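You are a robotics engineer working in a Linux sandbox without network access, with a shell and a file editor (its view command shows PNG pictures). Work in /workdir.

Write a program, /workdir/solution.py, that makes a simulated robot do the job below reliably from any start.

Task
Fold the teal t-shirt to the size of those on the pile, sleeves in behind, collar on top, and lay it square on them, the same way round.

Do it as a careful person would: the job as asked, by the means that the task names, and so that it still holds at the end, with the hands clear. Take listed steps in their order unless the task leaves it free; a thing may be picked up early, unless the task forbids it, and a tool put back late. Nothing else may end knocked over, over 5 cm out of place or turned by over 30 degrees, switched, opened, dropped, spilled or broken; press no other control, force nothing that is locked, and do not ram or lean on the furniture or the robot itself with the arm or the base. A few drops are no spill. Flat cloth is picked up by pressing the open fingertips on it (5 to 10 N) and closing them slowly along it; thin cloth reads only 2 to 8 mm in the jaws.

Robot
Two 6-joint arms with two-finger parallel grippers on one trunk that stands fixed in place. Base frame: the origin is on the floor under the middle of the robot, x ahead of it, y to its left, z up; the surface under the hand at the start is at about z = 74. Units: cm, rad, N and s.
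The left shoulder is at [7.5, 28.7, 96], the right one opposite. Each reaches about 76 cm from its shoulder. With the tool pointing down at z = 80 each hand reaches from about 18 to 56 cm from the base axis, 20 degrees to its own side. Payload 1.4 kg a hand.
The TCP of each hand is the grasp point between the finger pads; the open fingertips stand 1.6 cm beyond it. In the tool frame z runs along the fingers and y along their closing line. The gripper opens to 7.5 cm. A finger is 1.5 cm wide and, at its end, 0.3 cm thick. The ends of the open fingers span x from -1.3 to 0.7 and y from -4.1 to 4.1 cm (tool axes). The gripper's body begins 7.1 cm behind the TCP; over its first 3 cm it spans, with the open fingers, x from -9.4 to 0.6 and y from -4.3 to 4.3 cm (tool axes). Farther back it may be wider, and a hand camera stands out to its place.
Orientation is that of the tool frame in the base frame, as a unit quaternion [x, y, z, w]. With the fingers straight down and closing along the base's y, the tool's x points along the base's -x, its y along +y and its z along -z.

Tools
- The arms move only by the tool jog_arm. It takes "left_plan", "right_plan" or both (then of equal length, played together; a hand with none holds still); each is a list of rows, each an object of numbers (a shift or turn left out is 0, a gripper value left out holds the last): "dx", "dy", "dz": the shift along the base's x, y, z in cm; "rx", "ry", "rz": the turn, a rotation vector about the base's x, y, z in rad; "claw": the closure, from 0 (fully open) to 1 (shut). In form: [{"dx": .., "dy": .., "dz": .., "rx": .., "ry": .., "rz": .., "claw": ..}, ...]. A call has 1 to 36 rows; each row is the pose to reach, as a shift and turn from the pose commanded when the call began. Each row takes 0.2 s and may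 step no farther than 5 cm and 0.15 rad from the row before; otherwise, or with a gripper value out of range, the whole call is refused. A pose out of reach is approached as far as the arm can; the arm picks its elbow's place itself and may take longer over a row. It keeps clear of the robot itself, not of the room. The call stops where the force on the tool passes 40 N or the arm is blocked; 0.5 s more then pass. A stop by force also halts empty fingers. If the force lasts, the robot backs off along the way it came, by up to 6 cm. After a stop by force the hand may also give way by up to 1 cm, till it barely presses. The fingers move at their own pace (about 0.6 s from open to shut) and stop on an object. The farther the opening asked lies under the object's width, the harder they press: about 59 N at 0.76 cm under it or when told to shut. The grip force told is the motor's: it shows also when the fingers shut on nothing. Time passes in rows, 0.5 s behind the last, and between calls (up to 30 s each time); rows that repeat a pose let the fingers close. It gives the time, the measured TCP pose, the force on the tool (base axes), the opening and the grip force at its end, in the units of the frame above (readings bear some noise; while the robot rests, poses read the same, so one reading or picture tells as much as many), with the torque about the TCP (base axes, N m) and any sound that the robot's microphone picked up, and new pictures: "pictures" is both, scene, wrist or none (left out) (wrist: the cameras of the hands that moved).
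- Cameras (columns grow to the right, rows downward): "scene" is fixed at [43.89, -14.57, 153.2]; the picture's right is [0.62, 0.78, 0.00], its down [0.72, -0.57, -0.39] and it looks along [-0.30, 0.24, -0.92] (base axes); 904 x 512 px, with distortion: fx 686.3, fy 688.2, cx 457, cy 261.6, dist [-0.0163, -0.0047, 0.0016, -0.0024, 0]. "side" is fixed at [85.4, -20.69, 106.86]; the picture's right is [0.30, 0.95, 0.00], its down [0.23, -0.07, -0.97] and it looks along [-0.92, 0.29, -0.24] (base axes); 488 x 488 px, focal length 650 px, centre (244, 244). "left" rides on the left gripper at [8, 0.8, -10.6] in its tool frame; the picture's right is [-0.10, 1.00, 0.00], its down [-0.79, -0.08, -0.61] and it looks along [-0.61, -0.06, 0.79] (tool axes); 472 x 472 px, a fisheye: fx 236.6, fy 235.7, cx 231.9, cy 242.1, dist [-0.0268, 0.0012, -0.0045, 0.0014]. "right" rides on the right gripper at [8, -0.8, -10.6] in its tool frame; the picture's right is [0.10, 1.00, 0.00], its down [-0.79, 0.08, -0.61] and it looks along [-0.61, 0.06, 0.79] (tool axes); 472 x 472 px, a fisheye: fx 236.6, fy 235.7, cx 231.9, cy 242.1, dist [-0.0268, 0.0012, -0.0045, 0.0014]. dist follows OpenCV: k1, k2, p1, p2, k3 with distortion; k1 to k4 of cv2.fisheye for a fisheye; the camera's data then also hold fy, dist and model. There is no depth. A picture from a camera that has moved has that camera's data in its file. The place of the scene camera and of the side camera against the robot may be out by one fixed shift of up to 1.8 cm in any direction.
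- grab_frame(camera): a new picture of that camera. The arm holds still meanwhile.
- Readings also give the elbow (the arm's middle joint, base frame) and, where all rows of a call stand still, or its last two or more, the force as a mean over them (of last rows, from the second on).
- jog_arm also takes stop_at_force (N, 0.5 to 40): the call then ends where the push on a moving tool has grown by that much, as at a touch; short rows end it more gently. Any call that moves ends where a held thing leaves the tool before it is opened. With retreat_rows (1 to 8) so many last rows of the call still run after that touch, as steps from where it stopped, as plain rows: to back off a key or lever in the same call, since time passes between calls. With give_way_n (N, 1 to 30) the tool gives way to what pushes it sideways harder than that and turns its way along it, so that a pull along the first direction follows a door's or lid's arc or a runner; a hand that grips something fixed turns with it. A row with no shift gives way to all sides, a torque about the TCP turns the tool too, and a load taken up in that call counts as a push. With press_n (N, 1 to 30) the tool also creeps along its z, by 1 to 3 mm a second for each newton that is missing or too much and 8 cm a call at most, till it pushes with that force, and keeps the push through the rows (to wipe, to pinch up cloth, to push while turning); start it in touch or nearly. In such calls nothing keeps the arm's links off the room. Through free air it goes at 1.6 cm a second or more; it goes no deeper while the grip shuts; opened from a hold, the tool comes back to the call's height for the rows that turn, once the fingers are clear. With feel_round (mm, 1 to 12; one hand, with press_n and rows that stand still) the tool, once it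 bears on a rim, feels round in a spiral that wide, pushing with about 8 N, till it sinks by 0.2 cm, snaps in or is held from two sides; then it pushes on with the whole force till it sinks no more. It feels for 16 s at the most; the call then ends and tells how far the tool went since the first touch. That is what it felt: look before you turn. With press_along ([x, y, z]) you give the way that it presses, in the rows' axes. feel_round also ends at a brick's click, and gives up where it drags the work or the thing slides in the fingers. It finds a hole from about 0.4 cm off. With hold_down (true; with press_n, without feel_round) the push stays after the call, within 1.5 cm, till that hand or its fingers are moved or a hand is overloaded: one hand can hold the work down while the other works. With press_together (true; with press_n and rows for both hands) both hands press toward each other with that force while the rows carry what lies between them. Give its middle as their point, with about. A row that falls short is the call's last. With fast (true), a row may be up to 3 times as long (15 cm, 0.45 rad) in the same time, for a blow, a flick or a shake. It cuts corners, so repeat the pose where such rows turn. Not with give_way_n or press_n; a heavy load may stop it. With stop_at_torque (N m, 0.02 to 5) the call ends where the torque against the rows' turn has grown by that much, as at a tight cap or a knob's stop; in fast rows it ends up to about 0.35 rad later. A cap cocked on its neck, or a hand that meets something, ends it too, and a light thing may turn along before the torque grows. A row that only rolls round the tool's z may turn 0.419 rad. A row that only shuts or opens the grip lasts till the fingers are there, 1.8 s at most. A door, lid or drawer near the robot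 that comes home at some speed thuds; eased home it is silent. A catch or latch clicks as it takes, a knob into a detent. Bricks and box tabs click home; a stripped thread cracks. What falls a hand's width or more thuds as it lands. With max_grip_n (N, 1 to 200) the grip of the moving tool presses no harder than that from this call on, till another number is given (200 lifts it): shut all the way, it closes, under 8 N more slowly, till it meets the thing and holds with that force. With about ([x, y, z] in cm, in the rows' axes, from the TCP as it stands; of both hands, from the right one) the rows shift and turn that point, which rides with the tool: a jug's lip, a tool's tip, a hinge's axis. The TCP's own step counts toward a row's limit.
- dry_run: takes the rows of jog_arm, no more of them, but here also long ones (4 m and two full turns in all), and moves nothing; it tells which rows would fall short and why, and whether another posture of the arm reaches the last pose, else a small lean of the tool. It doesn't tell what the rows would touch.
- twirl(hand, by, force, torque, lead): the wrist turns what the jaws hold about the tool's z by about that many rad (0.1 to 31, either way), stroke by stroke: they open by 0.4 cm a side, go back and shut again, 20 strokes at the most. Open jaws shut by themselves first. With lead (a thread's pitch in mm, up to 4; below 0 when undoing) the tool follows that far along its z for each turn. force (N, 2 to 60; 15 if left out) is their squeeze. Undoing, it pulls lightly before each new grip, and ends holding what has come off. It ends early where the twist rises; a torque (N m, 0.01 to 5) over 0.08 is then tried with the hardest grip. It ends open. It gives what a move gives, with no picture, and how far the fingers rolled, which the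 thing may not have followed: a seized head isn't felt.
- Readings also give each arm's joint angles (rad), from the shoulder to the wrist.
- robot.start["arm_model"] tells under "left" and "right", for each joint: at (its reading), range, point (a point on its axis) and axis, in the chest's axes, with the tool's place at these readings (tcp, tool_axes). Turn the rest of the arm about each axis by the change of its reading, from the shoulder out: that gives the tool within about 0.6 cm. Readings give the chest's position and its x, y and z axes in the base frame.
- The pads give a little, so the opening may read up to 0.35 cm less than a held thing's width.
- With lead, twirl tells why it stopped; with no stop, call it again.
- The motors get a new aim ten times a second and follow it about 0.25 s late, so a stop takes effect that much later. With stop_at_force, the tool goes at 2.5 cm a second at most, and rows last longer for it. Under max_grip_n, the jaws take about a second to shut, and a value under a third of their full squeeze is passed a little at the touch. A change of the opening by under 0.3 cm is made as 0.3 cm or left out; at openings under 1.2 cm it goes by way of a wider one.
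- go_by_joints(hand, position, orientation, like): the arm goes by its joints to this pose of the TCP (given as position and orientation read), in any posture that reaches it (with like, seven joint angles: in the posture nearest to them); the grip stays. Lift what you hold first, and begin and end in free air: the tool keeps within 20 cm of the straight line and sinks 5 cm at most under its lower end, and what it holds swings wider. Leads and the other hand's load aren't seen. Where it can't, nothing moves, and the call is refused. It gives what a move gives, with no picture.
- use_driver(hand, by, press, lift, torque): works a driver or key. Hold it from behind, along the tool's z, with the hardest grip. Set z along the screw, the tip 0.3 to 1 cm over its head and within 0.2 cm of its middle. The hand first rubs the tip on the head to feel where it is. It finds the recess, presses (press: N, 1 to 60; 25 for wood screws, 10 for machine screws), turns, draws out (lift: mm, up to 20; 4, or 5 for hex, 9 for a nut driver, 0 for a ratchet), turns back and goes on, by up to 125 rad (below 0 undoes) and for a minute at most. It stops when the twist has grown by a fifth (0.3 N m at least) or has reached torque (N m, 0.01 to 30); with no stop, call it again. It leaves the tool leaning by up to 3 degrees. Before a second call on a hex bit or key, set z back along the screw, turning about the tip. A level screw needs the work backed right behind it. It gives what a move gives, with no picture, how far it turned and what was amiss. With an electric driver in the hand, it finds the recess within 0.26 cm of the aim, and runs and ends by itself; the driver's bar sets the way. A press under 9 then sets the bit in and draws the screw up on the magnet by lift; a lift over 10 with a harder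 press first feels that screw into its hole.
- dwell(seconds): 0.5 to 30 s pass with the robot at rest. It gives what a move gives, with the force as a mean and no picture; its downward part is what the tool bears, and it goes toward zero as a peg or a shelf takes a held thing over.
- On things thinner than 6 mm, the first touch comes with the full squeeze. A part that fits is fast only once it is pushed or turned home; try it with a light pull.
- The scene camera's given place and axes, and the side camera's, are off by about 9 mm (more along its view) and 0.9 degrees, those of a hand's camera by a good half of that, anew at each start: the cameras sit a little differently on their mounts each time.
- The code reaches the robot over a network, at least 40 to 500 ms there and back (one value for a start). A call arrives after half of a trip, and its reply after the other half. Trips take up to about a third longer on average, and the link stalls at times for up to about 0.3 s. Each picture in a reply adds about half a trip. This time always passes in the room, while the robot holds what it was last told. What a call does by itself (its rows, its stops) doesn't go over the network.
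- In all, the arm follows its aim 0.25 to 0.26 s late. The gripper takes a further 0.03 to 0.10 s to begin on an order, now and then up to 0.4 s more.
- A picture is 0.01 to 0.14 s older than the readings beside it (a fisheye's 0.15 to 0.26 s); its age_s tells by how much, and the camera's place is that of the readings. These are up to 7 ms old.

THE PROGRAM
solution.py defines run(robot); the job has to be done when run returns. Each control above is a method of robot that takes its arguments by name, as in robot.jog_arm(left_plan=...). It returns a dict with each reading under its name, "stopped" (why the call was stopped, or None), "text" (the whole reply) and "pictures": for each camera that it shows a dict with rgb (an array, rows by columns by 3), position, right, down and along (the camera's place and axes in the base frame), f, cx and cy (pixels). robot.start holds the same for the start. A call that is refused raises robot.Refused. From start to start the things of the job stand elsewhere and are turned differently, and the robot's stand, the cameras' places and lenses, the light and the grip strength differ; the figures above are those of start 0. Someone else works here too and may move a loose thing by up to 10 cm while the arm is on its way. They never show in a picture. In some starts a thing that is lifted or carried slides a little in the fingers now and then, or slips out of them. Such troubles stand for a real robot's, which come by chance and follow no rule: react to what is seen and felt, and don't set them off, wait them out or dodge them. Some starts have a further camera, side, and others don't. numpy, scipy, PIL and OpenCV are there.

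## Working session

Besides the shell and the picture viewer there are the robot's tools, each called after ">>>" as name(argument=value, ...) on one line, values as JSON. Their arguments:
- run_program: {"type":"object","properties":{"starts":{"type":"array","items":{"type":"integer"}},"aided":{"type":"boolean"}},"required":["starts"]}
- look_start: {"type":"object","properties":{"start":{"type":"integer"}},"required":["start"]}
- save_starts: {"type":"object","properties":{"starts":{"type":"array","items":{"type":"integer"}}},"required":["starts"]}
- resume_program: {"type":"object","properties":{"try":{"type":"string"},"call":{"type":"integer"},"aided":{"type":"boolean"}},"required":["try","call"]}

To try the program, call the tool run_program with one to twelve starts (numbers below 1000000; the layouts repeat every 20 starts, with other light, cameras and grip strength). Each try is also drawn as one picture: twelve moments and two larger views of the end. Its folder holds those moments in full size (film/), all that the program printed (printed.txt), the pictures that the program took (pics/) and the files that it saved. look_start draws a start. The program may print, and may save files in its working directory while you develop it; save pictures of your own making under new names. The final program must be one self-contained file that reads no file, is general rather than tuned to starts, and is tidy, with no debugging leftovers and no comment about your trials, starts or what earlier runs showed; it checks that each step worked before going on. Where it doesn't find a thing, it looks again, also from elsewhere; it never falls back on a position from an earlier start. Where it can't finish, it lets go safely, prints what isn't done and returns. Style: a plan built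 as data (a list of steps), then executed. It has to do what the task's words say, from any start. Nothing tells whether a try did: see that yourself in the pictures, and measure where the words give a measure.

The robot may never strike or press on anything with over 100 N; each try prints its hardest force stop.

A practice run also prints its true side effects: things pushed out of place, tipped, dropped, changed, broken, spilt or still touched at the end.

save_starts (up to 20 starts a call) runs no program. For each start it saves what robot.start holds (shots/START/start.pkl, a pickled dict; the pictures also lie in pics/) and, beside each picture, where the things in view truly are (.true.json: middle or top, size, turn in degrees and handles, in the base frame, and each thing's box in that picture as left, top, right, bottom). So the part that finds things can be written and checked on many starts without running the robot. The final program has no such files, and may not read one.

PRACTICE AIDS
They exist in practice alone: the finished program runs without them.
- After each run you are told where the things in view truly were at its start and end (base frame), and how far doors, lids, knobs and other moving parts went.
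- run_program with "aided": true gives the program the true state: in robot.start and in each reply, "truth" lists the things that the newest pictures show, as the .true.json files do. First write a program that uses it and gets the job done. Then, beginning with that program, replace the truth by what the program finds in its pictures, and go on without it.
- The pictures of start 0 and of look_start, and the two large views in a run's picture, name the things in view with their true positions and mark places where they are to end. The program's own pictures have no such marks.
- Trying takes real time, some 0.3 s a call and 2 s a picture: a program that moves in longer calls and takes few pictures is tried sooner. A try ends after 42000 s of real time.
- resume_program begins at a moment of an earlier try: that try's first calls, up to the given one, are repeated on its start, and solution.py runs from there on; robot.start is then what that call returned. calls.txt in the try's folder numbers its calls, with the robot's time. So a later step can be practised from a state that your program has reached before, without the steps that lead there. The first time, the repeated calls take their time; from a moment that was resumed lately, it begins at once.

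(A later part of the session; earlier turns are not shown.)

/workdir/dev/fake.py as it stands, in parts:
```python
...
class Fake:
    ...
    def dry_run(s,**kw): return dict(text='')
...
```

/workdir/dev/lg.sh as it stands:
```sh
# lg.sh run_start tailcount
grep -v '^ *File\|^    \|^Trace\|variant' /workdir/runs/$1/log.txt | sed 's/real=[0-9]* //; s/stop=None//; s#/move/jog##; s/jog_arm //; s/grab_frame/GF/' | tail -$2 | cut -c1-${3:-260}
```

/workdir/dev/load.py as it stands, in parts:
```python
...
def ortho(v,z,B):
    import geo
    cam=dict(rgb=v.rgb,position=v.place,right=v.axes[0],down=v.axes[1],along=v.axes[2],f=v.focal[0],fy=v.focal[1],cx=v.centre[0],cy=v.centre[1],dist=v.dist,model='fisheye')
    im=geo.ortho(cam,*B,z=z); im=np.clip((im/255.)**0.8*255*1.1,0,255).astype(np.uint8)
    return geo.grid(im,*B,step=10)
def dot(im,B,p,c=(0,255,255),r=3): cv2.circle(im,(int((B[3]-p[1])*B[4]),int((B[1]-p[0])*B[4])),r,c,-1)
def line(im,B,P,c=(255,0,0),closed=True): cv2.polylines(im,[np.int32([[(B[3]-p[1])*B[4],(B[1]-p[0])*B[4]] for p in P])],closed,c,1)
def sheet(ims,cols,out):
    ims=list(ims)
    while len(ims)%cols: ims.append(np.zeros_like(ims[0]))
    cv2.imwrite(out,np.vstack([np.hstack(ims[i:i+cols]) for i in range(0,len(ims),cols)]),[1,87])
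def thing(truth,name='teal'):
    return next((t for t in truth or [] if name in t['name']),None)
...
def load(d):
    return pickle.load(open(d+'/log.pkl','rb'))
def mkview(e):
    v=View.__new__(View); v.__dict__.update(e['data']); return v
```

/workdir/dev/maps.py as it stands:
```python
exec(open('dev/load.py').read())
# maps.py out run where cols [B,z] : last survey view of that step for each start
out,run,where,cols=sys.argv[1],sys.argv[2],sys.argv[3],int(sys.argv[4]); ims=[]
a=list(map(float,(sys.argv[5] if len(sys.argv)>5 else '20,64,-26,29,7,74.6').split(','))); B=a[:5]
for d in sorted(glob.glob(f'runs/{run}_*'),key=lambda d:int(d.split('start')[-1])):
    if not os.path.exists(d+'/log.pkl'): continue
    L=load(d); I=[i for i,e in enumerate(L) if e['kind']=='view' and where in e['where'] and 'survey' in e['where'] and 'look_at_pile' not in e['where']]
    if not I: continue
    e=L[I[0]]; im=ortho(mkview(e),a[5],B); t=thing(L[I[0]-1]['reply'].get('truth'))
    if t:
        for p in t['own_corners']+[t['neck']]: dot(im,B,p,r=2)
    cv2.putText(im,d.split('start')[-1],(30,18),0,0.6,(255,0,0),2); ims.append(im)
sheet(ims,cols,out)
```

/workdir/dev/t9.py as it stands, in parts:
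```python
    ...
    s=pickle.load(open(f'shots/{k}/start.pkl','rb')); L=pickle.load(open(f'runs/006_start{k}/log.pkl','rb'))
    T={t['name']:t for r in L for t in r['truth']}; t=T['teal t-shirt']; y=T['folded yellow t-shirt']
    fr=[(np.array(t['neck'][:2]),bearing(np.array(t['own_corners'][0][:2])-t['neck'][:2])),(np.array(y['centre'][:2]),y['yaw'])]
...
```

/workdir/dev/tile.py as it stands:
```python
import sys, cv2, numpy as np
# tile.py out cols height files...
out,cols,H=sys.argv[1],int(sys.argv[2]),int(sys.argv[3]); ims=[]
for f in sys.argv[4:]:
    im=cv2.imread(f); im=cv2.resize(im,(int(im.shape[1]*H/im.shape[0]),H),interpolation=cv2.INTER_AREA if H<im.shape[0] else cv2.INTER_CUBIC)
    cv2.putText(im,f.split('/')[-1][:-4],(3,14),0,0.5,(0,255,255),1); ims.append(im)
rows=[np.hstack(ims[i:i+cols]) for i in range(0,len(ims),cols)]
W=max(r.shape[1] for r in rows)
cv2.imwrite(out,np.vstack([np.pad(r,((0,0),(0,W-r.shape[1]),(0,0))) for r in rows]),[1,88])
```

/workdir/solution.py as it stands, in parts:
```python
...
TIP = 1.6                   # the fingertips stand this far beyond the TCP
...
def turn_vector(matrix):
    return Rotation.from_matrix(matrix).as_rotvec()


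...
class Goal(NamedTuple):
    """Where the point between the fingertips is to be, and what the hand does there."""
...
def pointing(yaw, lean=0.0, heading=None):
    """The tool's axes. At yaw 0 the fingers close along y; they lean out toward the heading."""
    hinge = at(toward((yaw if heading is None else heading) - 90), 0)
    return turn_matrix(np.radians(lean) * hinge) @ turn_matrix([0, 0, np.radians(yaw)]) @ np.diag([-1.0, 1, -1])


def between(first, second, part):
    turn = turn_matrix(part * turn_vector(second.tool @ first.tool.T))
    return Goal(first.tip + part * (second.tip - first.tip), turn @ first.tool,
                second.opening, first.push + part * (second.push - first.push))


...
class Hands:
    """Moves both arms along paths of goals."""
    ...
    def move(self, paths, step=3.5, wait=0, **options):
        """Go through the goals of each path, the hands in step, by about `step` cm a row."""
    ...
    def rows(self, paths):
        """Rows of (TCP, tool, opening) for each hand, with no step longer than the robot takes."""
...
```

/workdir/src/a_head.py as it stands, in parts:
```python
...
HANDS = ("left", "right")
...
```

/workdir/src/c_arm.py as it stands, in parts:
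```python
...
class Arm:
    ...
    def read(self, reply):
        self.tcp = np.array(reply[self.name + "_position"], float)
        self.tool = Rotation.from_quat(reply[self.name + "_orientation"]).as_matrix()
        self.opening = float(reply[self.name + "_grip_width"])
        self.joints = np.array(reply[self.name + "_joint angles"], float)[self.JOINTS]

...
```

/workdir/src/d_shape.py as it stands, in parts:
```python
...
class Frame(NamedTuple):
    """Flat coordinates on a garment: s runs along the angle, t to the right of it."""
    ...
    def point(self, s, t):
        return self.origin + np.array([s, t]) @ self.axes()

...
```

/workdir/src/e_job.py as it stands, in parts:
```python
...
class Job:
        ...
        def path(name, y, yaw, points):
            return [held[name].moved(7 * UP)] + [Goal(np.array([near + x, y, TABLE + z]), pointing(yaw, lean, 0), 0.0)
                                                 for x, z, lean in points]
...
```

```bash
cd /workdir; cat > dev/final.py <<'E'
exec(open('dev/load.py').read())
# final.py out run cols : last view of each start over the pile, in the pile's frame
out,run,cols=sys.argv[1],sys.argv[2],int(sys.argv[3]); ims=[]
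for d in sorted(glob.glob(f'runs/{run}_*'),key=lambda d:int(d.split('start')[-1])):
    if not os.path.exists(d+'/log.pkl'): continue
    L=load(d); I=[i for i,e in enumerate(L) if e['kind']=='view' and 'pile' in e['where'] and 'survey' in e['where'] and 'look_at_pile' not in e['where']]
    if not I: continue
    e=L[I[-1]]; tr=L[I[-1]-1]['reply'].get('truth'); y=thing(tr,'yellow t'); t=thing(tr)
    if not y: continue
    c=np.round(y['centre'][:2]); B=[c[0]-20,c[0]+20,c[1]-17,c[1]+17,9]
    im=ortho(mkview(e),79.5,B); F=Frame(np.array(y['centre'][:2]),y['yaw']+90)
    line(im,B,[F.point(a*11.45,b*9.45) for a,b in((1,1),(1,-1),(-1,-1),(-1,1))])
    txt=''
    if t:
        for p in t['own_corners']+[t['neck']]: dot(im,B,p,r=2)
        line(im,B,t['corners'],(0,0,255)); txt=f" top {t['top_z']}"
    cv2.putText(im,d.split('start')[-1]+txt,(30,18),0,0.6,(255,0,0),2); ims.append(im)
sheet(ims,cols,out)
E
python3 dev/final.py view/c.jpg 009 5; python3 dev/maps.py view/a.jpg 009 fold_in_half 6 18,48,-24,14,7,75.5; python3 dev/maps.py view/b.jpg 009 fold_far 4 18,48,-24,32,7,74.8
```

```text
(no output)
```

View /workdir/view/b.jpg

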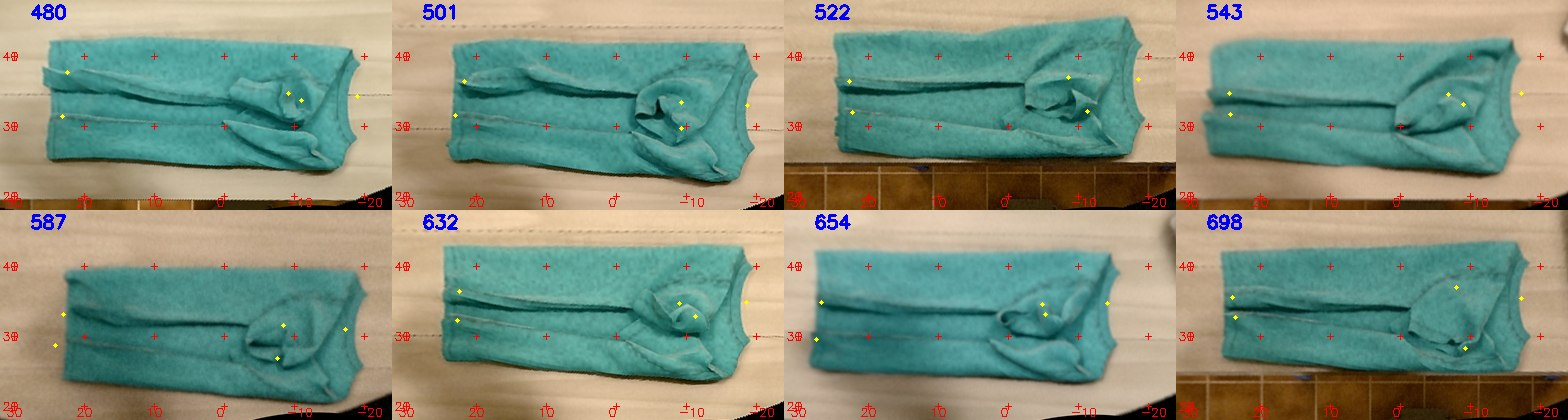

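View /workdir/view/a.jpg

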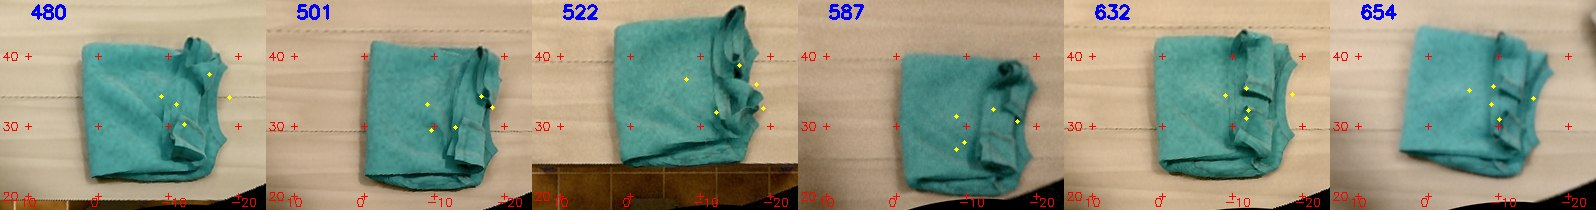

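View /workdir/view/c.jpg

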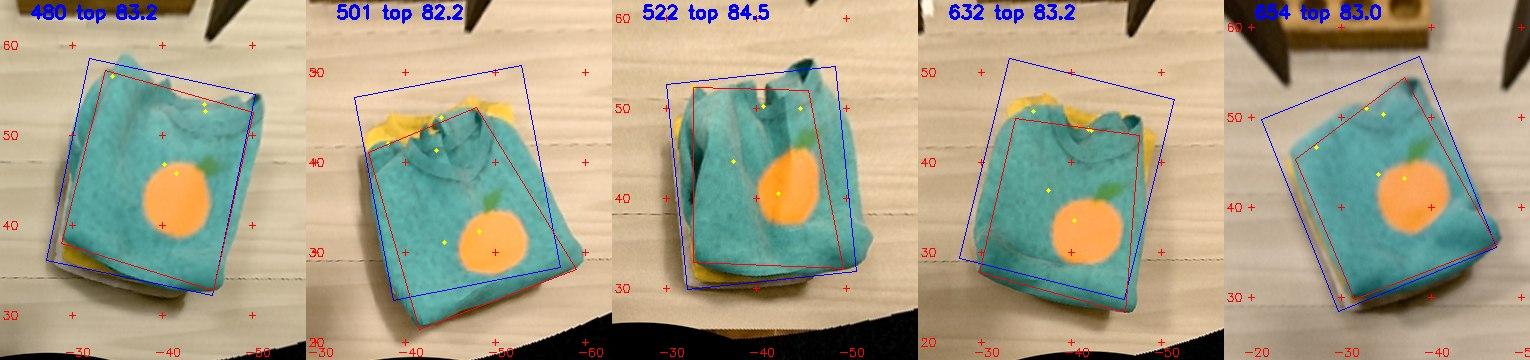

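```bash
cd /workdir; for k in 565 609 719; do echo == $k; sh dev/lg.sh 009_start$k 10 230 | grep -v GF; done; for k in 543 698; do echo == $k; sh dev/lg.sh 009_start$k 14 230| grep -v GF; done; grep -h 'real=' runs/009_start480/log.txt | tail -1 | cut -c1-120
```

```text
== 565
  # flat {'frame': [[32.75, -12.5], 88.19], 'hem': [40.77, 15.97], 'cuff': [9.28, 24.47]}
16 fold_far_side/pinch t=35.1  | l n=12 p=[49.37, 25.73, 82.07] F=[-3.1, 1.7, -0.5] w=3.46 g=0.0 | r n=12 p=[56.06, -1.54, 81.44] F=[-6.0, -2.0, 1.0] w=3.49 g=0.1
  # miss {'left': [0.04, 0.0, 0.26], 'right': [-0.03, -0.17, 0.02]}
  # slip {'name': 'left', 'slip': [1.24, -1.71, 0.04], 'doubt': 0.0, 'goal': [49.34, 25.77, 74.2]}
  # slip {'name': 'right', 'slip': [0.18, 0.04, 0.24], 'doubt': 0.0, 'goal': [56.61, -0.47, 74.2]}
19 fold_far_side/pinch t=38.1 stop=stopped in row 4 (left hand): the force on the tool passed its limit at 40 N (the readings are from after the stop); the commanded pose is now the measured one | l n=4 p=[47.63, 27.47, 75.7] F=[-
<run_path>.Trouble: a move was cut short: stopped in row 4 (left hand): the force on the tool passed its limit at 40 N (the readings are from after the stop); the commanded pose is now the measured one
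== 609
  # flat {'frame': [[32.75, -18.75], 92.24], 'hem': [42.35, 17.42], 'cuff': [10.51, 25.68]}
16 fold_far_side/pinch t=30.7  | l n=13 p=[48.01, 22.15, 81.97] F=[-4.4, 1.4, 0.5] w=4.48 g=0.0 | r n=13 p=[57.11, -7.34, 81.78] F=[-6.7, -2.0, 0.0] w=4.44 g=0.2
  # miss {'left': [0.08, -0.15, 0.24], 'right': [0.4, -0.18, 0.25]}
  # slip {'name': 'left', 'slip': [0.64, -0.59, -0.15], 'doubt': 0.0, 'goal': [47.98, 22.23, 74.2]}
  # slip {'name': 'right', 'slip': [0.18, -0.23, -0.01], 'doubt': 0.0, 'goal': [56.96, -6.29, 74.2]}
19 fold_far_side/pinch t=33.1 stop=stopped in row 4 (left hand): the force on the tool passed its limit at 40 N (the readings are from after the stop); the commanded pose is now the measured one | l n=4 p=[46.71, 22.72, 75.73] F=[
<run_path>.Trouble: a move was cut short: stopped in row 4 (left hand): the force on the tool passed its limit at 40 N (the readings are from after the stop); the commanded pose is now the measured one
== 719
  # flat {'frame': [[32.88, -19.25], 92.19], 'hem': [42.88, 17.02], 'cuff': [10.55, 25.05]}
16 fold_far_side/pinch t=31.3  | l n=13 p=[47.62, 22.22, 81.95] F=[-4.3, 1.8, -0.1] w=4.49 g=0.0 | r n=13 p=[56.2, -6.2, 81.96] F=[-5.4, -1.8, -0.3] w=4.49 g=0.1
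  # miss {'left': [-0.06, -0.01, 0.18], 'right': [0.25, -0.08, 0.45]}
  # slip {'name': 'left', 'slip': [0.09, 0.33, 0.13], 'doubt': 0.0, 'goal': [47.73, 22.23, 74.2]}
  # slip {'name': 'right', 'slip': [-0.34, -0.62, 0.24], 'doubt': 0.0, 'goal': [56.21, -5.3, 74.2]}
19 fold_far_side/pinch t=33.8 stop=stopped in row 4 (right hand): the force on the tool passed its limit at 40 N (the readings are from after the stop); the commanded pose is now the measured one | l n=4 p=[46.86, 22.38, 75.77] F=
<run_path>.Trouble: a move was cut short: stopped in row 4 (right hand): the force on the tool passed its limit at 40 N (the readings are from after the stop); the commanded pose is now the measured one
== 543
  # strip {'frame': [[34.25, -16.75], 87.84], 'far': [43.47, 5.12], 'near': [43.42, -9.64], 'widths': [[-10.97, 7.82], [-10.53, 6.98], [-10.62, 6.64], [-10.22, 6.55], [-9.94, 6.29]]}
27 fold_in_half/pinch t=47.6  | l n=13 p=[40.85, 29.8, 80.91] F=[-1.7, 12.0, -4.3] w=4.49 g=0.1 | r n=13 p=[29.35, 21.06, 81.62] F=[-3.1, -18.0, 5.0] w=4.52 g=2.3
  # miss {'left': [1.81, 3.84, -0.85], 'right': [1.68, -4.06, -0.12]}
  # slip {'name': 'left', 'slip': [0.19, 1.74, -0.14], 'doubt': 0.07, 'goal': [39.16, 25.37, 74.3]}
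  # slip {'name': 'right', 'slip': [1.14, -1.0, -1.14], 'doubt': 0.0, 'goal': [28.0, 25.73, 74.3]}
30 fold_in_half/pinch t=49.6  | l n=5 p=[40.89, 29.29, 76.01] F=[1.2, 20.5, 15.7] w=4.46 g=0.0 | r n=5 p=[28.65, 20.41, 77.09] F=[1.1, -16.9, 24.6] w=4.49 g=0.3
  # miss {'left': [1.97, 5.06, 0.33], 'right': [2.07, -5.79, 1.49]}
  # sunk {'sunk': {'left': -0.33, 'right': -1.49}}
31 fold_in_half/pinch t=51.1  | l n=2 p=[39.35, 28.95, 75.73] F=[-0.2, 10.1, 16.6] w=0.0 g=35.2 | r n=2 p=[26.97, 26.26, 77.57] F=[-1.1, -6.5, 14.0] w=0.33 g=13.6
  # miss {'left': [0.44, 4.81, 0.09], 'right': [0.35, 0.38, 2.16]}
  # held {'widths': {'left': 0.0, 'right': 0.33}}
<run_path>.Trouble: the fingers shut on nothing
== 698
  # strip {'frame': [[35.25, -18.12], 89.45], 'far': [43.19, 6.34], 'near': [43.3, -8.41], 'widths': [[-10.3, 8.2], [-10.37, 7.37], [-10.22, 7.03], [-9.55, 6.94], [-8.88, 6.38]]}
25 fold_in_half/pinch t=52.5  | l n=14 p=[42.05, 28.2, 80.65] F=[-1.1, 14.2, -3.8] w=6.0 g=0.1 | r n=14 p=[30.0, 18.41, 81.59] F=[-3.9, -19.3, 4.1] w=6.03 g=2.0
  # miss {'left': [1.65, 4.41, -1.16], 'right': [1.54, -4.46, -0.23]}
  # slip {'name': 'left', 'slip': [0.32, 0.46, -0.0], 'doubt': 0.0, 'goal': [40.48, 23.21, 74.3]}
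  # slip {'name': 'right', 'slip': [1.19, -1.39, -0.94], 'doubt': 0.0, 'goal': [28.73, 23.44, 74.3]}
28 fold_in_half/pinch t=55.3  | l n=5 p=[41.87, 28.09, 75.73] F=[3.8, 18.3, 13.3] w=5.97 g=0.0 | r n=5 p=[28.97, 18.5, 77.0] F=[0.6, -15.3, 23.3] w=6.0 g=0.0
  # miss {'left': [1.83, 4.8, 0.14], 'right': [1.67, -5.76, 1.46]}
  # sunk {'sunk': {'left': -0.14, 'right': -1.46}}
29 fold_in_half/pinch t=57.1  | l n=2 p=[39.87, 27.27, 75.48] F=[0.5, 10.8, 15.0] w=0.0 g=39.1 | r n=2 p=[27.46, 24.19, 77.21] F=[-2.6, -6.3, 13.0] w=0.51 g=23.4
  # miss {'left': [-0.29, 3.95, -0.14], 'right': [0.12, 0.2, 1.71]}
  # held {'widths': {'left': 0.0, 'right': 0.51}}
<run_path>.Trouble: the fingers shut on nothing
53 grab_frame lay_on_pile/survey/view t=None real=2252 stop=None
```

```bash
cd /workdir; ls runs/009_start632/pics | tr '\n' ' '; sh dev/lg.sh 009_start632 42 200 | grep -v 'GF\|miss'
```

```text
000_left.json 000_left.png 000_right.json 000_right.png 000_scene.json 000_scene.png 000_side.json 000_side.png 002_right.json 002_right.png 004_right.json 004_right.png 007_right.json 007_right.png 009_right.json 009_right.png 010_left.json 010_left.png 013_left.json 013_left.png 014_right.json 014_right.png 023_right.json 023_right.png 026_left.json 026_left.png 027_right.json 027_right.png 035_right.json 035_right.png 037_left.json 037_left.png 038_right.json 038_right.png 042_scene.json 042_scene.png 043_scene.json 043_scene.png 044_scene.json 044_scene.png 046_right.json 046_right.png 049_right.json 049_right.png 051_right.json 051_right.png 055_scene.json 055_scene.png 056_scene.json 056_scene.png 057_scene.json 057_scene.png 058_scene.json 058_scene.png 059_scene.json 059_scene.png 061_right.json 061_right.png   # sunk {'sunk': {'left': -0.04, 'right': -1.26}}
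33 fold_in_half/pinch t=54.5  | l n=2 p=[40.2, 21.74, 75.57] F=[-1.7, 1.5, 15.5] w=0.43 g=53.0 | r n=2 p=[27.34, 21.79, 76.7] F=[-0.6, -4.8, 13.9] w=0.24 g=53.5
  # held {'widths': {'left': 0.43, 'right': 0.24}}
34 fold_in_half t=57.3  | l n=11 p=[40.79, 5.2, 91.1] F=[-5.1, 1.6, -0.8] w=0.43 g=53.1 | r n=11 p=[26.68, 4.64, 91.41] F=[1.9, 2.7, 0.1] w=0.23 g=53.2
35 fold_in_half t=59.8  | l n=9 p=[40.36, -11.4, 78.51] F=[-5.3, 3.5, 0.8] w=0.43 g=53.6 | r n=9 p=[26.2, -12.96, 78.79] F=[0.3, 0.0, 1.5] w=0.23 g=53.1
36 fold_in_half/let_go t=62.2  | l n=8 p=[41.56, -14.14, 88.06] F=[-0.2, 0.3, -0.6] w=3.52 g=0.1 | r n=8 p=[26.17, -15.05, 88.36] F=[-0.8, 1.0, -2.5] w=3.52 g=0.0
37 fold_in_half/look_at_shirt/survey t=65.9  | l n=15 p=[32.62, 36.14, 94.6] F=[-3.4, -0.2, -1.0] w=7.5 g=0.1 | r n=15 p=[29.57, -2.97, 102.43] F=[-1.1, -3.5, -1.9] w=7.5 g=0.1
39 lay_on_pile/look_at_pile/survey t=68.6  | l n=9 p=[32.99, 36.18, 94.57] F=[-3.0, 0.3, -1.0] w=7.5 g=0.1 | r n=9 p=[33.79, -36.96, 100.56] F=[-2.8, -0.4, -2.6] w=7.5 g=0.0
  # pile {'pile': [[27.13, -37.3], -13.3], 'size': [22.78, 18.96]}
  # packet {'box': [[32.76, -8.74], -88.0], 'length': 19.2, 'width': 20.11}
41 lay_on_pile/pinch t=71.9  | r n=12 p=[32.44, -1.04, 82.38] F=[-2.4, -3.0, -0.8] w=7.5 g=0.1
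  # slip {'name': 'right', 'slip': [-0.01, -0.05, 0.11], 'doubt': 0.0, 'goal': [32.49, -1.14, 74.6]}
43 lay_on_pile/pinch t=73.6  | r n=4 p=[31.87, -1.56, 76.3] F=[0.3, 0.9, 13.0] w=7.48 g=0.1
  # sunk {'sunk': {'right': -0.29}}
44 lay_on_pile/pinch t=75.1  | r n=2 p=[31.98, -1.56, 76.34] F=[-2.8, -4.1, 9.2] w=0.85 g=23.4
  # held {'widths': {'right': 0.85}}
45 lay_on_pile t=78.5  | r n=14 p=[32.08, -15.77, 106.55] F=[0.1, 1.4, -1.2] w=0.82 g=21.8
46 lay_on_pile t=83.1  | r n=19 p=[48.39, -42.2, 101.84] F=[-2.8, 1.9, -2.2] w=0.76 g=17.9
47 lay_on_pile t=85.7  | r n=9 p=[35.94, -39.1, 89.48] F=[2.9, -0.7, -0.5] w=0.75 g=17.7
48 lay_on_pile t=87.4  | r n=5 p=[29.42, -37.98, 81.77] F=[2.1, 1.3, 3.5] w=0.75 g=17.1
49 lay_on_pile/let_go t=89.5  | r n=7 p=[26.69, -37.37, 91.21] F=[0.0, -0.3, -2.0] w=3.55 g=0.0
50 lay_on_pile/survey t=93.6  | l n=17 p=[32.66, 36.03, 94.92] F=[1.7, 0.3, 0.1] w=7.5 g=0.0 | r n=17 p=[33.56, -36.96, 100.55] F=[-2.7, 0.3, -2.1] w=7.46 g=0.0
```

```bash
cd /workdir; cat > dev/w3.py <<'E'
exec(open('dev/load.py').read())
np.set_printoptions(precision=2)
for k in (565,609,719,480,501):
    L=load(f'runs/009_start{k}'); J=[e for e in L if e['kind']=='jog_arm' and 'fold_far_side/pinch' in e['where']]
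    e=J[1]; r=e['reply']; print(k,(r['stopped'] or '')[:40])
    for h in HANDS:
        print('  ',h,np.array([[w['dx'],w['dy'],w['dz']] for w in e['args'][h+'_plan']]).round(1).tolist(),'F',r[h+'_wrist_force'],'p',J[0]['reply'][h+'_position'],r[h+'_position'],'q',np.array(r[h+'_joint angles']))
print(load('runs/009_start565')[-1]['reply']['text'][:900])
E
python3 dev/w3.py; python3 dev/tile.py view/a.jpg 3 300 runs/009_start632/pics/0{42,43,44,55,56,57,58,59}_scene.png
```

```text
565 stopped in row 4 (left hand): the force 
   left [[0.3, 1.1, -0.5], [-0.3, 2.0, -2.3], [-1.7, 2.0, -6.6], [-2.4, 1.8, -8.9]] F [-0.2, -1.9, 4.8] p [49.37, 25.73, 82.07] [47.63, 27.47, 75.7] q [ 0.17  0.89  0.    1.47  0.86  1.59 -1.4 ]
   right [[0.0, 0.0, -2.4], [-0.1, -0.0, -4.2], [-1.6, -1.0, -7.6], [-3.3, -2.0, -10.8]] F [-0.1, -0.6, 3.9] p [56.06, -1.54, 81.44] [55.22, -1.63, 75.39] q [ 0.45  1.07  0.    1.19  0.35  1.19 -0.48]
609 stopped in row 4 (left hand): the force 
   left [[-0.2, 0.7, -2.6], [-0.5, 1.0, -4.4], [-1.0, 0.9, -6.6], [-1.6, 0.8, -8.9]] F [-0.4, -1.3, 4.1] p [48.01, 22.15, 81.97] [46.71, 22.72, 75.73] q [ 0.28  0.91  0.    1.42  0.9   1.57 -1.24]
   right [[-0.2, 0.7, -2.5], [-0.3, 0.8, -4.2], [-1.6, 0.0, -7.4], [-3.1, -0.8, -10.4]] F [-0.2, -1.7, 5.3] p [57.11, -7.34, 81.78] [55.67, -7.28, 76.08] q [ 0.33  1.08  0.    1.12  0.57  1.05 -0.82]
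719 stopped in row 4 (right hand): the force
   left [[-0.2, -0.2, -2.6], [-0.3, -0.3, -4.3], [-0.9, -0.4, -6.6], [-1.6, -0.4, -8.9]] F [-0.7, 0.5, 2.2] p [47.62, 22.22, 81.95] [46.86, 22.38, 75.77] q [ 0.29  0.88  0.    1.49  0.83  1.57 -1.26]
   right [[0.1, 0.9, -2.5], [1.2, 1.6, -3.2], [-1.0, 0.4, -7.4], [-2.4, -0.4, -10.4]] F [-1.3, -1.6, 4.6] p [56.2, -6.2, 81.96] [55.85, -5.92, 76.05] q [ 0.38  1.12  0.    1.02  0.65  1.12 -0.85]
480 
   left [[-0.1, -0.8, -2.6], [-0.1, -1.6, -4.3], [-0.8, -1.6, -6.6], [-1.6, -1.6, -8.9]] F [-1.3, -0.6, 11.1] p [47.9, 22.28, 81.96] [47.35, 20.82, 75.7] q [ 0.32  0.87  0.    1.5   0.79  1.58 -1.28]
   right [[0.3, -0.7, -2.5], [0.1, -0.9, -4.3], [-1.0, -1.4, -7.1], [-2.3, -1.8, -9.8]] F [3.4, 0.7, 14.6] p [54.93, -10.53, 81.7] [53.69, -11.08, 75.99] q [ 0.38  1.05  0.    1.11  0.76  1.37 -0.89]
501 
   left [[0.2, 0.7, -2.6], [0.1, 1.1, -4.4], [-0.5, 1.0, -6.7], [-1.2, 1.0, -9.0]] F [0.9, -1.5, 11.5] p [49.03, 21.13, 82.0] [48.36, 21.85, 75.51] q [ 0.28  0.94  0.    1.36  0.9   1.55 -1.31]
   right [[1.4, 1.3, -1.5], [1.5, 1.8, -3.3], [-0.6, 0.8, -7.3], [-1.9, 0.1, -10.2]] F [1.2, -1.4, 11.9] p [55.48, -8.82, 81.83] [55.81, -8.29, 75.73] q [ 0.34  1.15  0.    0.95  0.75  1.15 -0.84]
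time_s: 38.1
left_position: [47.63, 27.47, 75.7]
left_orientation: [0.707, 0.706, -0.015, -0.036]
left_wrist_force: [-0.2, -1.9, 4.8]
left_ft_torque: [-0.02, 0.05, 0.04]
left_grip_width: 3.49
left_grasp_force: 0.1
left_joint angles: [0.173, 0.89, 0.0, 1.468, 0.862, 1.588, -1.4]
left_elbow: [28.21, 26.1, 112.59]
right_position: [55.22, -1.63, 75.39]
right_orientation: [-0.471, 0.823, 0.179, 0.263]
right_wrist_force: [-0.1, -0.6, 3.9]
right_ft_torque: [0.07, 0.06, 0.0]
right_grip_width: 3.49
right_grasp_force: 0.2
right_joint angles: [0.447, 1.073, 0.0, 1.185, 0.347, 1.185, -0.485]
right_elbow: [28.71, -19.1, 108.59]
left joints allow a turn about the tool's z of: [0.524, -3.491]
right joints allow a turn about the tool's z of: [2.618, -1.571]
chest position: [-0.02, -0.01, 96.0]
chest axes: [[1.0, 0.0, 0.0002], [0.0, 1.0, 0.0001], [-0.0002, -0.0001, 1.0]]
stops so far: 1, the hardest at 4
```

View /workdir/view/a.jpg

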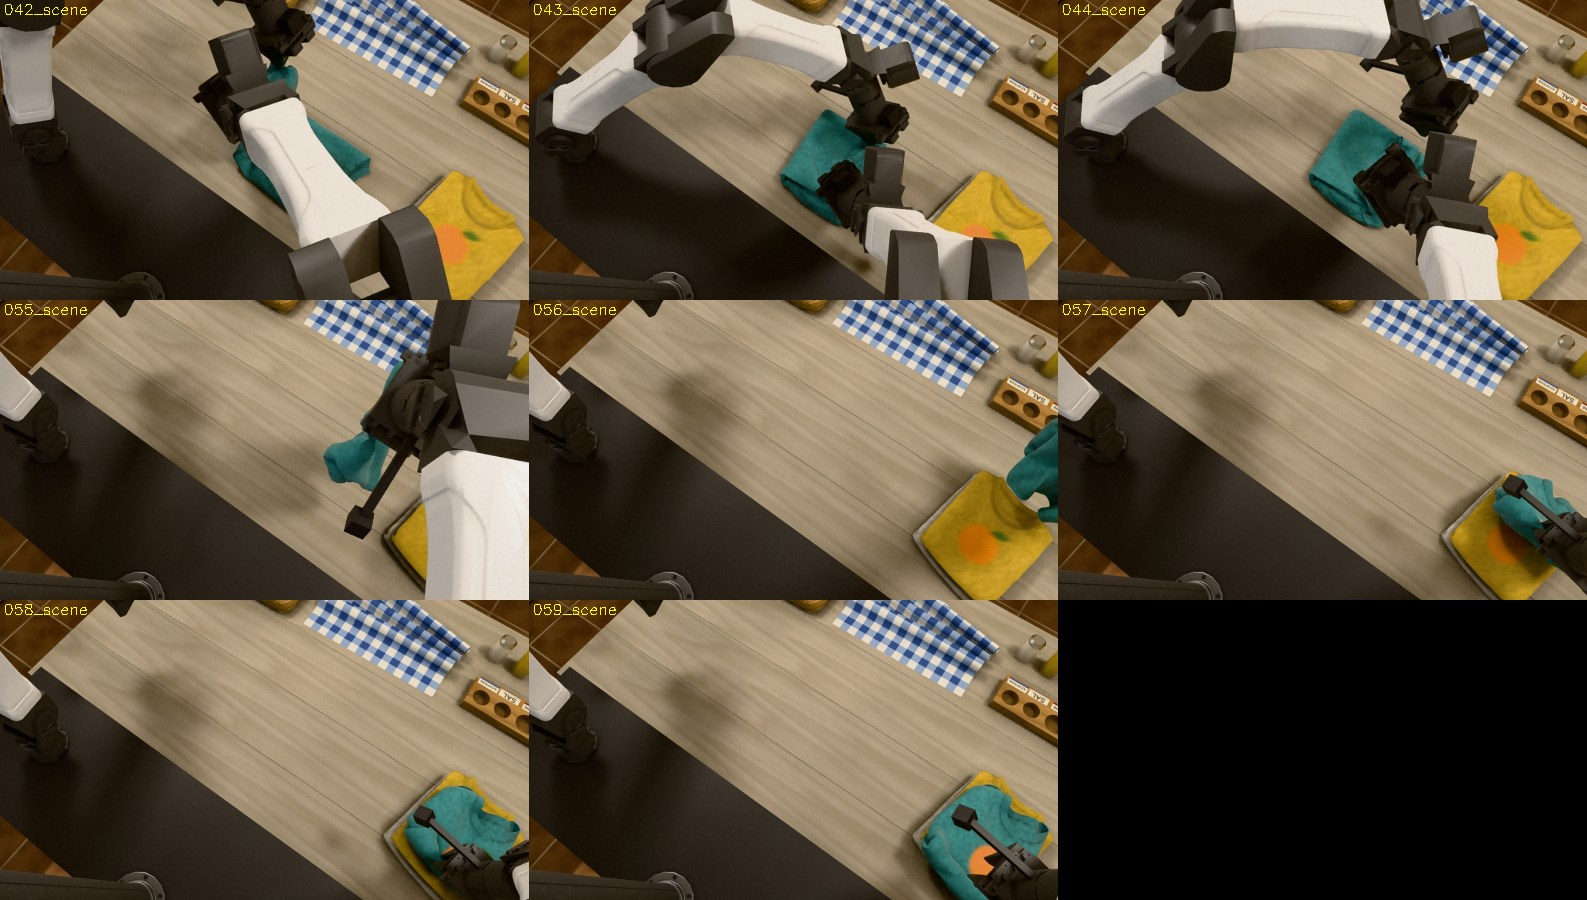

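```bash
cd /workdir; python3 dev/maps.py view/a.jpg 009 lay_out 4 18,62,-24,31,7,74.6; grep -h "place\|flat" runs/009_start*/log.txt | cut -c1-150
```

```text
  # place {'near': 25.0, 'right': -17.5, 'room': [19.5, 67.0]}
  # flat {'frame': [[33.12, -19.0], 90.77], 'hem': [43.04, 15.96], 'cuff': [7.69, 22.98]}
  # place {'near': 25.0, 'right': -17.5, 'room': [16.0, 60.75]}
  # flat {'frame': [[32.38, -19.75], 90.0], 'hem': [42.25, 16.88], 'cuff': [10.75, 23.88]}
  # place {'near': 26.5, 'right': -17.5, 'room': [24.5, 71.5]}
  # flat {'frame': [[35.62, -19.5], 93.47], 'hem': [43.06, 16.76], 'cuff': [10.27, 24.79]}
  # place {'near': 25.0, 'right': -16.6, 'room': [19.25, 66.75]}
  # flat {'frame': [[33.25, -17.38], 92.08], 'hem': [42.27, 17.54], 'cuff': [9.26, 24.1]}
  # place {'near': 25.0, 'right': -11.0, 'room': [18.0, 62.75]}
  # flat {'frame': [[32.75, -12.5], 88.19], 'hem': [40.77, 15.97], 'cuff': [9.28, 24.47]}
  # place {'near': 23.5, 'right': -17.5, 'room': [17.5, 56.75]}
  # flat {'frame': [[30.75, -19.75], 91.06], 'hem': [40.95, 16.76], 'cuff': [9.56, 24.18]}
  # place {'near': 25.0, 'right': -16.55, 'room': [19.5, 66.75]}
  # flat {'frame': [[32.75, -18.75], 92.24], 'hem': [42.35, 17.42], 'cuff': [10.51, 25.68]}
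  # place {'near': 25.0, 'right': -17.5, 'room': [16.0, 62.25]}
  # flat {'frame': [[33.5, -19.38], 90.0], 'hem': [42.88, 17.25], 'cuff': [11.13, 23.75]}
  # place {'near': 25.0, 'right': -13.62, 'room': [17.25, 61.5]}
  # flat {'frame': [[32.38, -15.88], 89.64], 'hem': [42.23, 17.11], 'cuff': [8.52, 23.57]}
  # place {'near': 23.5, 'right': -17.5, 'room': [16.25, 56.5]}
  # place {'near': 26.5, 'right': -16.52, 'room': [24.5, 72.0]}
  # flat {'frame': [[34.88, -18.38], 92.6], 'hem': [42.64, 17.08], 'cuff': [10.47, 25.63]}
  # place {'near': 25.0, 'right': -17.5, 'room': [16.25, 61.75]}
  # flat {'frame': [[32.88, -19.25], 92.19], 'hem': [42.88, 17.02], 'cuff': [10.55, 25.05]}
```

View /workdir/view/a.jpg

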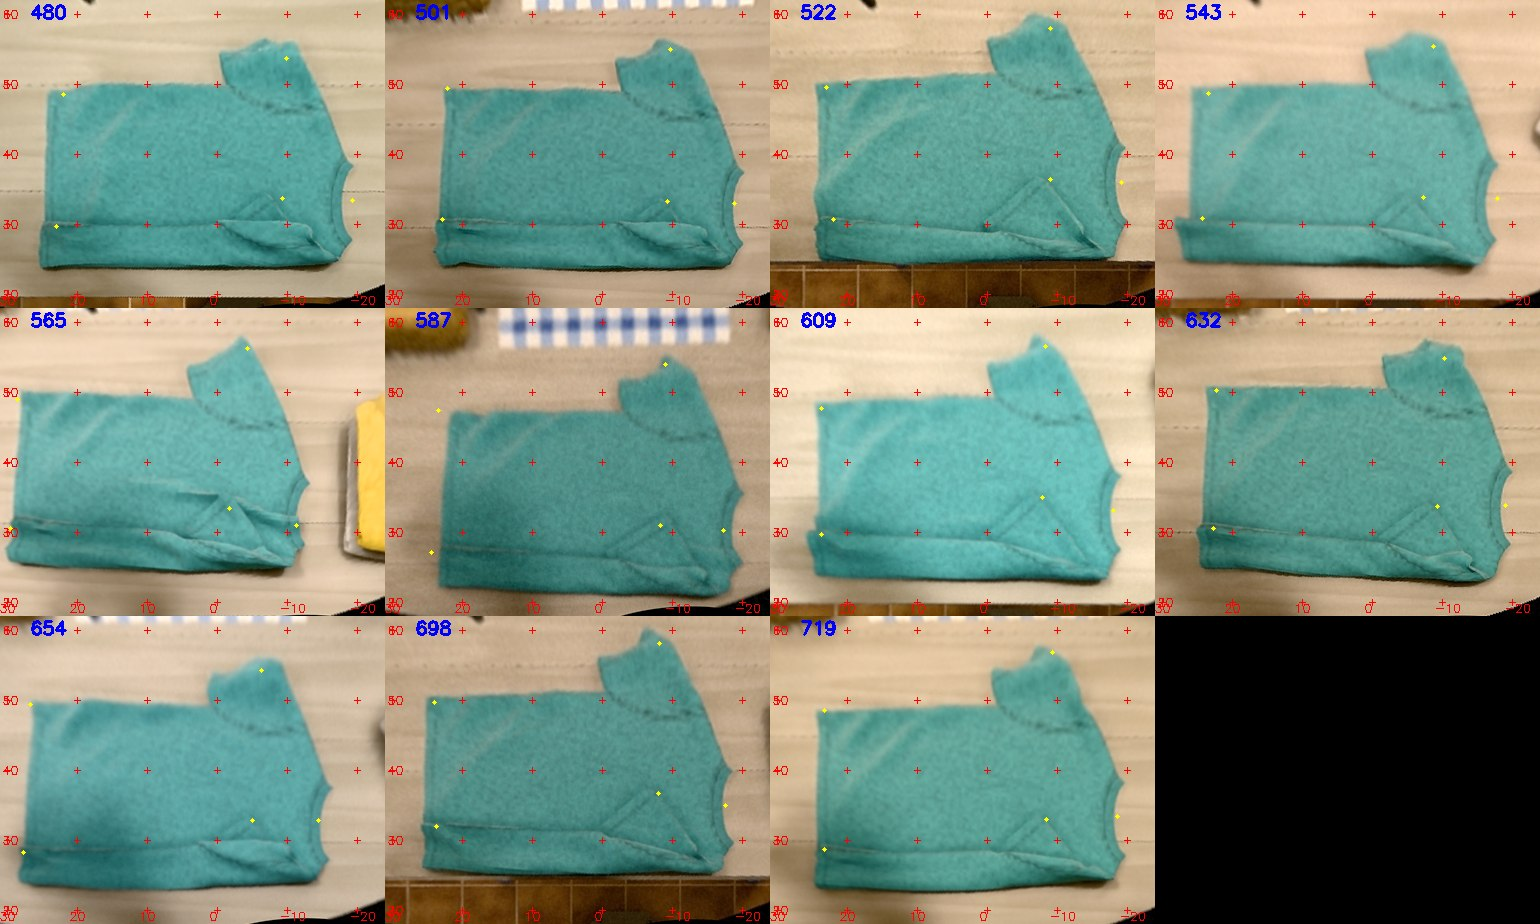

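View /workdir/runs/009_start632/film.png

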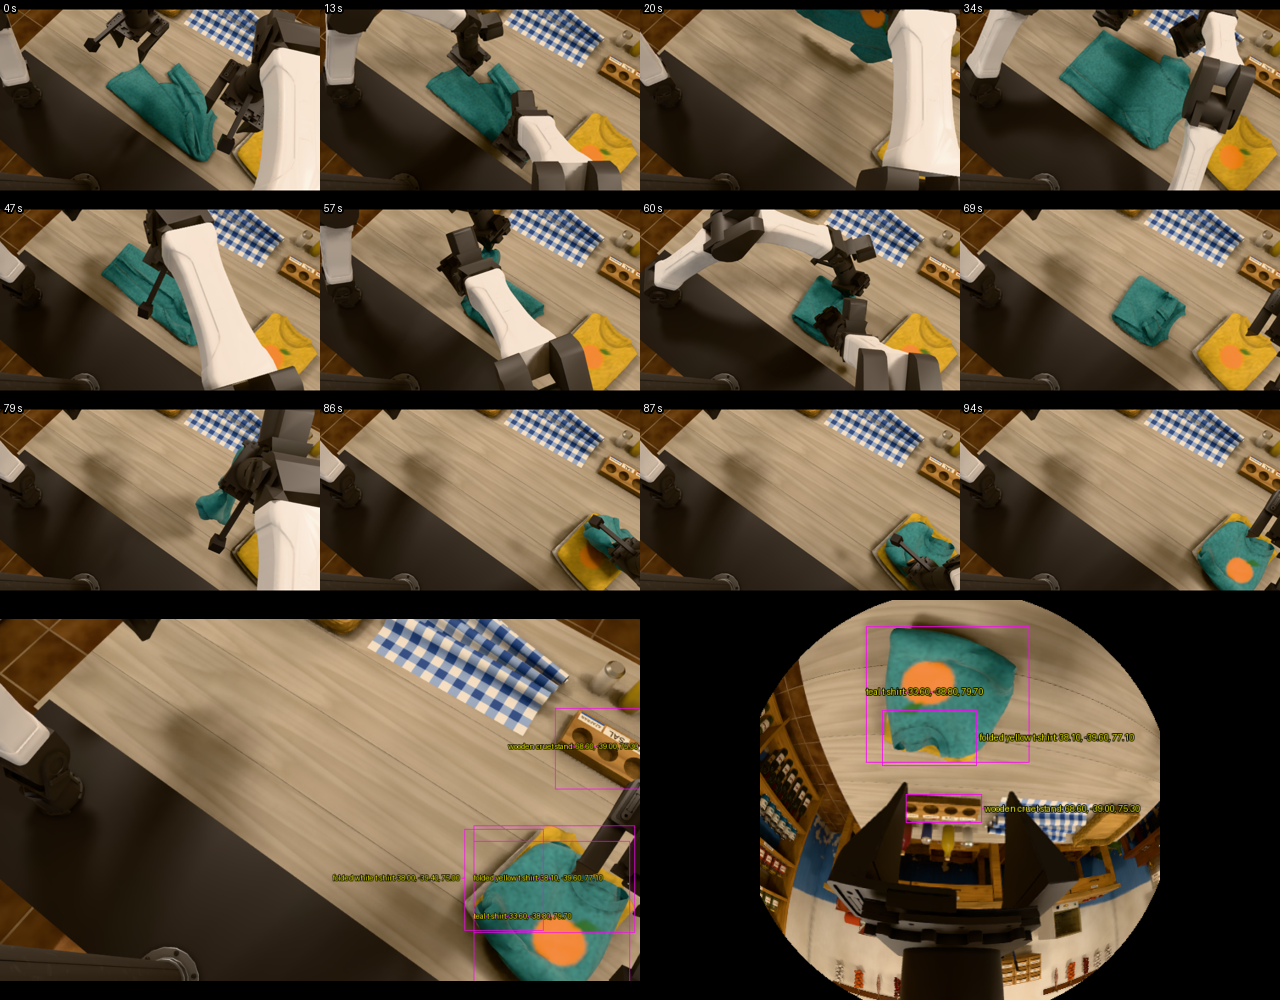

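```bash
cd /workdir; ls runs/009_start543/pics runs/009_start543/film | tr '\n' ' '; python3 dev/tile.py view/a.jpg 3 440 $(ls runs/009_start543/pics/*_left.png | tail -1) $(ls runs/009_start543/pics/*_right.png | tail -1) runs/009_start543/film/10_*.png; which gcc cc g++ clang tcc; python3 -c "import numba" 2>&1 | tail -1
```

```text
runs/009_start543/film: 00_0s.png 01_7s.png 02_13s.png 03_13s.png 04_22s.png 05_27s.png 06_33s.png 07_38s.png 08_44s.png 09_44s.png 10_50s.png 11_51s.png  runs/009_start543/pics: 000_left.json 000_left.png 000_right.json 000_right.png 000_scene.json 000_scene.png 000_side.json 000_side.png 002_right.json 002_right.png 004_right.json 004_right.png 007_right.json 007_right.png 008_left.json 008_left.png 010_left.json 010_left.png 011_right.json 011_right.png 021_right.json 021_right.png 023_left.json 023_left.png 024_right.json 024_right.png 033_right.json 033_right.png 035_left.json 035_left.png 036_right.json 036_right.png ModuleNotFoundError: No module named 'numba'which: no gcc in (/usr/local/sbin:/usr/local/bin:/usr/sbin:/usr/bin:/sbin:/bin)
which: no cc in (/usr/local/sbin:/usr/local/bin:/usr/sbin:/usr/bin:/sbin:/bin)
which: no g++ in (/usr/local/sbin:/usr/local/bin:/usr/sbin:/usr/bin:/sbin:/bin)
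which: no clang in (/usr/local/sbin:/usr/local/bin:/usr/sbin:/usr/bin:/sbin:/bin)
which: no tcc in (/usr/local/sbin:/usr/local/bin:/usr/sbin:/usr/bin:/sbin:/bin)
```

View /workdir/view/a.jpg

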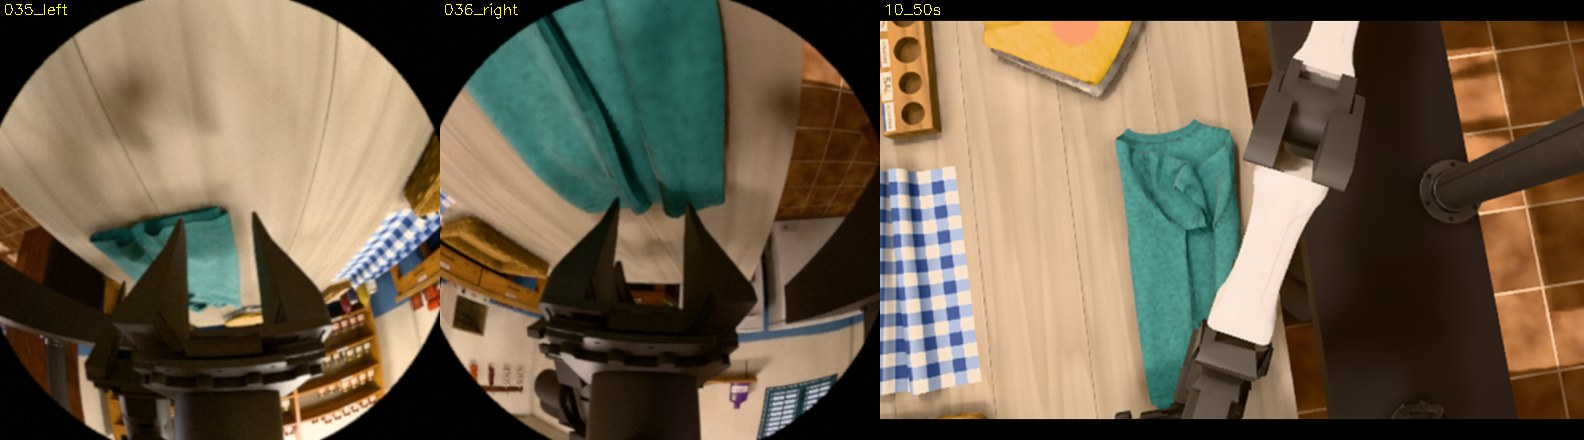

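```bash
cd /workdir; cat > dev/e6.py <<'E'

import os,pickle
def run(robot):
    H=Hands(robot); k=int(os.getcwd().split('start')[-1]); out=[]
    xn=(25,27.5)[k%2]
    H.move({'left':[Goal(np.array([xn+16,26,88]),pointing(-40,15),4)],'right':[Goal(np.array([xn+1,15,86]),pointing(60,28),4)]},step=4.5)
    Ls=[((y,l,y),(y2,32,h2)) for y,l in ((-15,0),(-35,0),(-45,12)) for y2,h2 in ((10,-80),(-15,-80),(-35,-80),(-35,-55))]
    Rs=[((y,28,y),e) for y in (45,60) for e in ((0,30,95),(20,30,95),(35,20,90),(35,32,100),(50,20,90),(50,32,90),(65,30,80))]
    parts=np.linspace(0,1,10); ys=22.5-35*parts; zs=74.3+3*parts+13*(1-np.abs(2*parts-1)**1.5)
    for a in Ls:
        for b in Rs:
            plans={}
            for h,o,x in (('left',a,xn+15.5),('right',b,xn)):
                p0,R0=H[h].aim; rows=[]
                for y,z,p in zip(ys,zs,parts):
                    R=between(Goal(p0,pointing(*o[0]),0),Goal(p0,pointing(*o[1]),0),p).tool
                    rows.append(dict(zip(('dx','dy','dz','rx','ry','rz'),map(float,(*(np.array([x,y,z])-TIP*R[:,2]-p0),*turn_vector(R@R0.T))))))
                plans[h+'_plan']=rows
            try: t=robot.dry_run(**plans)['text']
            except robot.Refused as e: t='REFUSED'+str(e)
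            out.append((xn,a,b,t))
    pickle.dump(out,open('dry.pkl','wb'))
E
cat src/[a-c]_*.py dev/e6.py > solution.py; python3 -c "import solution"
```

```text
(no output)
```

>>> run_program(starts=[0,1], aided=true)

```text
start 0: the program ran to its end; ended at 30 s after 169 calls; force stops 0; side effects: none; picture: runs/010_start0/film.png
truly, at the start (base frame, cm): teal t-shirt middle [39.4, 2.7, 75.2], its own corners (two of the hem, then the upper outer ends) [[42.2, 21.0, 75.1], [38.6, 17.2, 74.2], [52.2, 10.7, 74.9], [43.3, -6.2, 74.6]], the middle of its top edge [45.2, -14.0, 74.2], 47% lying open; folded yellow t-shirt middle [45.3, -38.8, 77.1], turned -102.0 degrees; folded white t-shirt middle [45.1, -38.8, 75.0], turned -104.0 degrees
truly, at the end (base frame, cm): teal t-shirt middle [39.4, 2.7, 75.2], its own corners (two of the hem, then the upper outer ends) [[42.2, 21.0, 75.1], [38.6, 17.2, 74.2], [52.2, 10.7, 74.9], [43.3, -6.2, 74.6]], the middle of its top edge [45.2, -14.0, 74.2], 47% lying open; bread basket middle [79.0, 34.0, 76.0], turned 90.0 degrees

start 1: the program ran to its end; ended at 24 s after 169 calls; force stops 0; side effects: none; picture: runs/010_start1/film.png
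truly, at the start (base frame, cm): teal t-shirt middle [35.4, 1.2, 75.2], its own corners (two of the hem, then the upper outer ends) [[38.2, 19.5, 75.1], [34.6, 15.7, 74.2], [48.2, 9.2, 74.9], [39.3, -7.7, 74.6]], the middle of its top edge [41.2, -15.5, 74.2], 47% lying open; folded yellow t-shirt middle [37.7, -45.8, 77.1], turned -79.0 degrees; folded white t-shirt middle [37.7, -44.8, 75.0], turned -81.0 degrees; wooden cruet stand middle [68.6, -39.0, 75.3], turned 90.0 degrees
truly, at the end (base frame, cm): teal t-shirt middle [35.4, 1.2, 75.2], its own corners (two of the hem, then the upper outer ends) [[38.2, 19.5, 75.1], [34.6, 15.7, 74.2], [48.2, 9.2, 74.9], [39.3, -7.7, 74.6]], the middle of its top edge [41.2, -15.5, 74.2], 47% lying open; bread basket middle [74.0, 29.0, 76.0], turned 90.0 degrees
```

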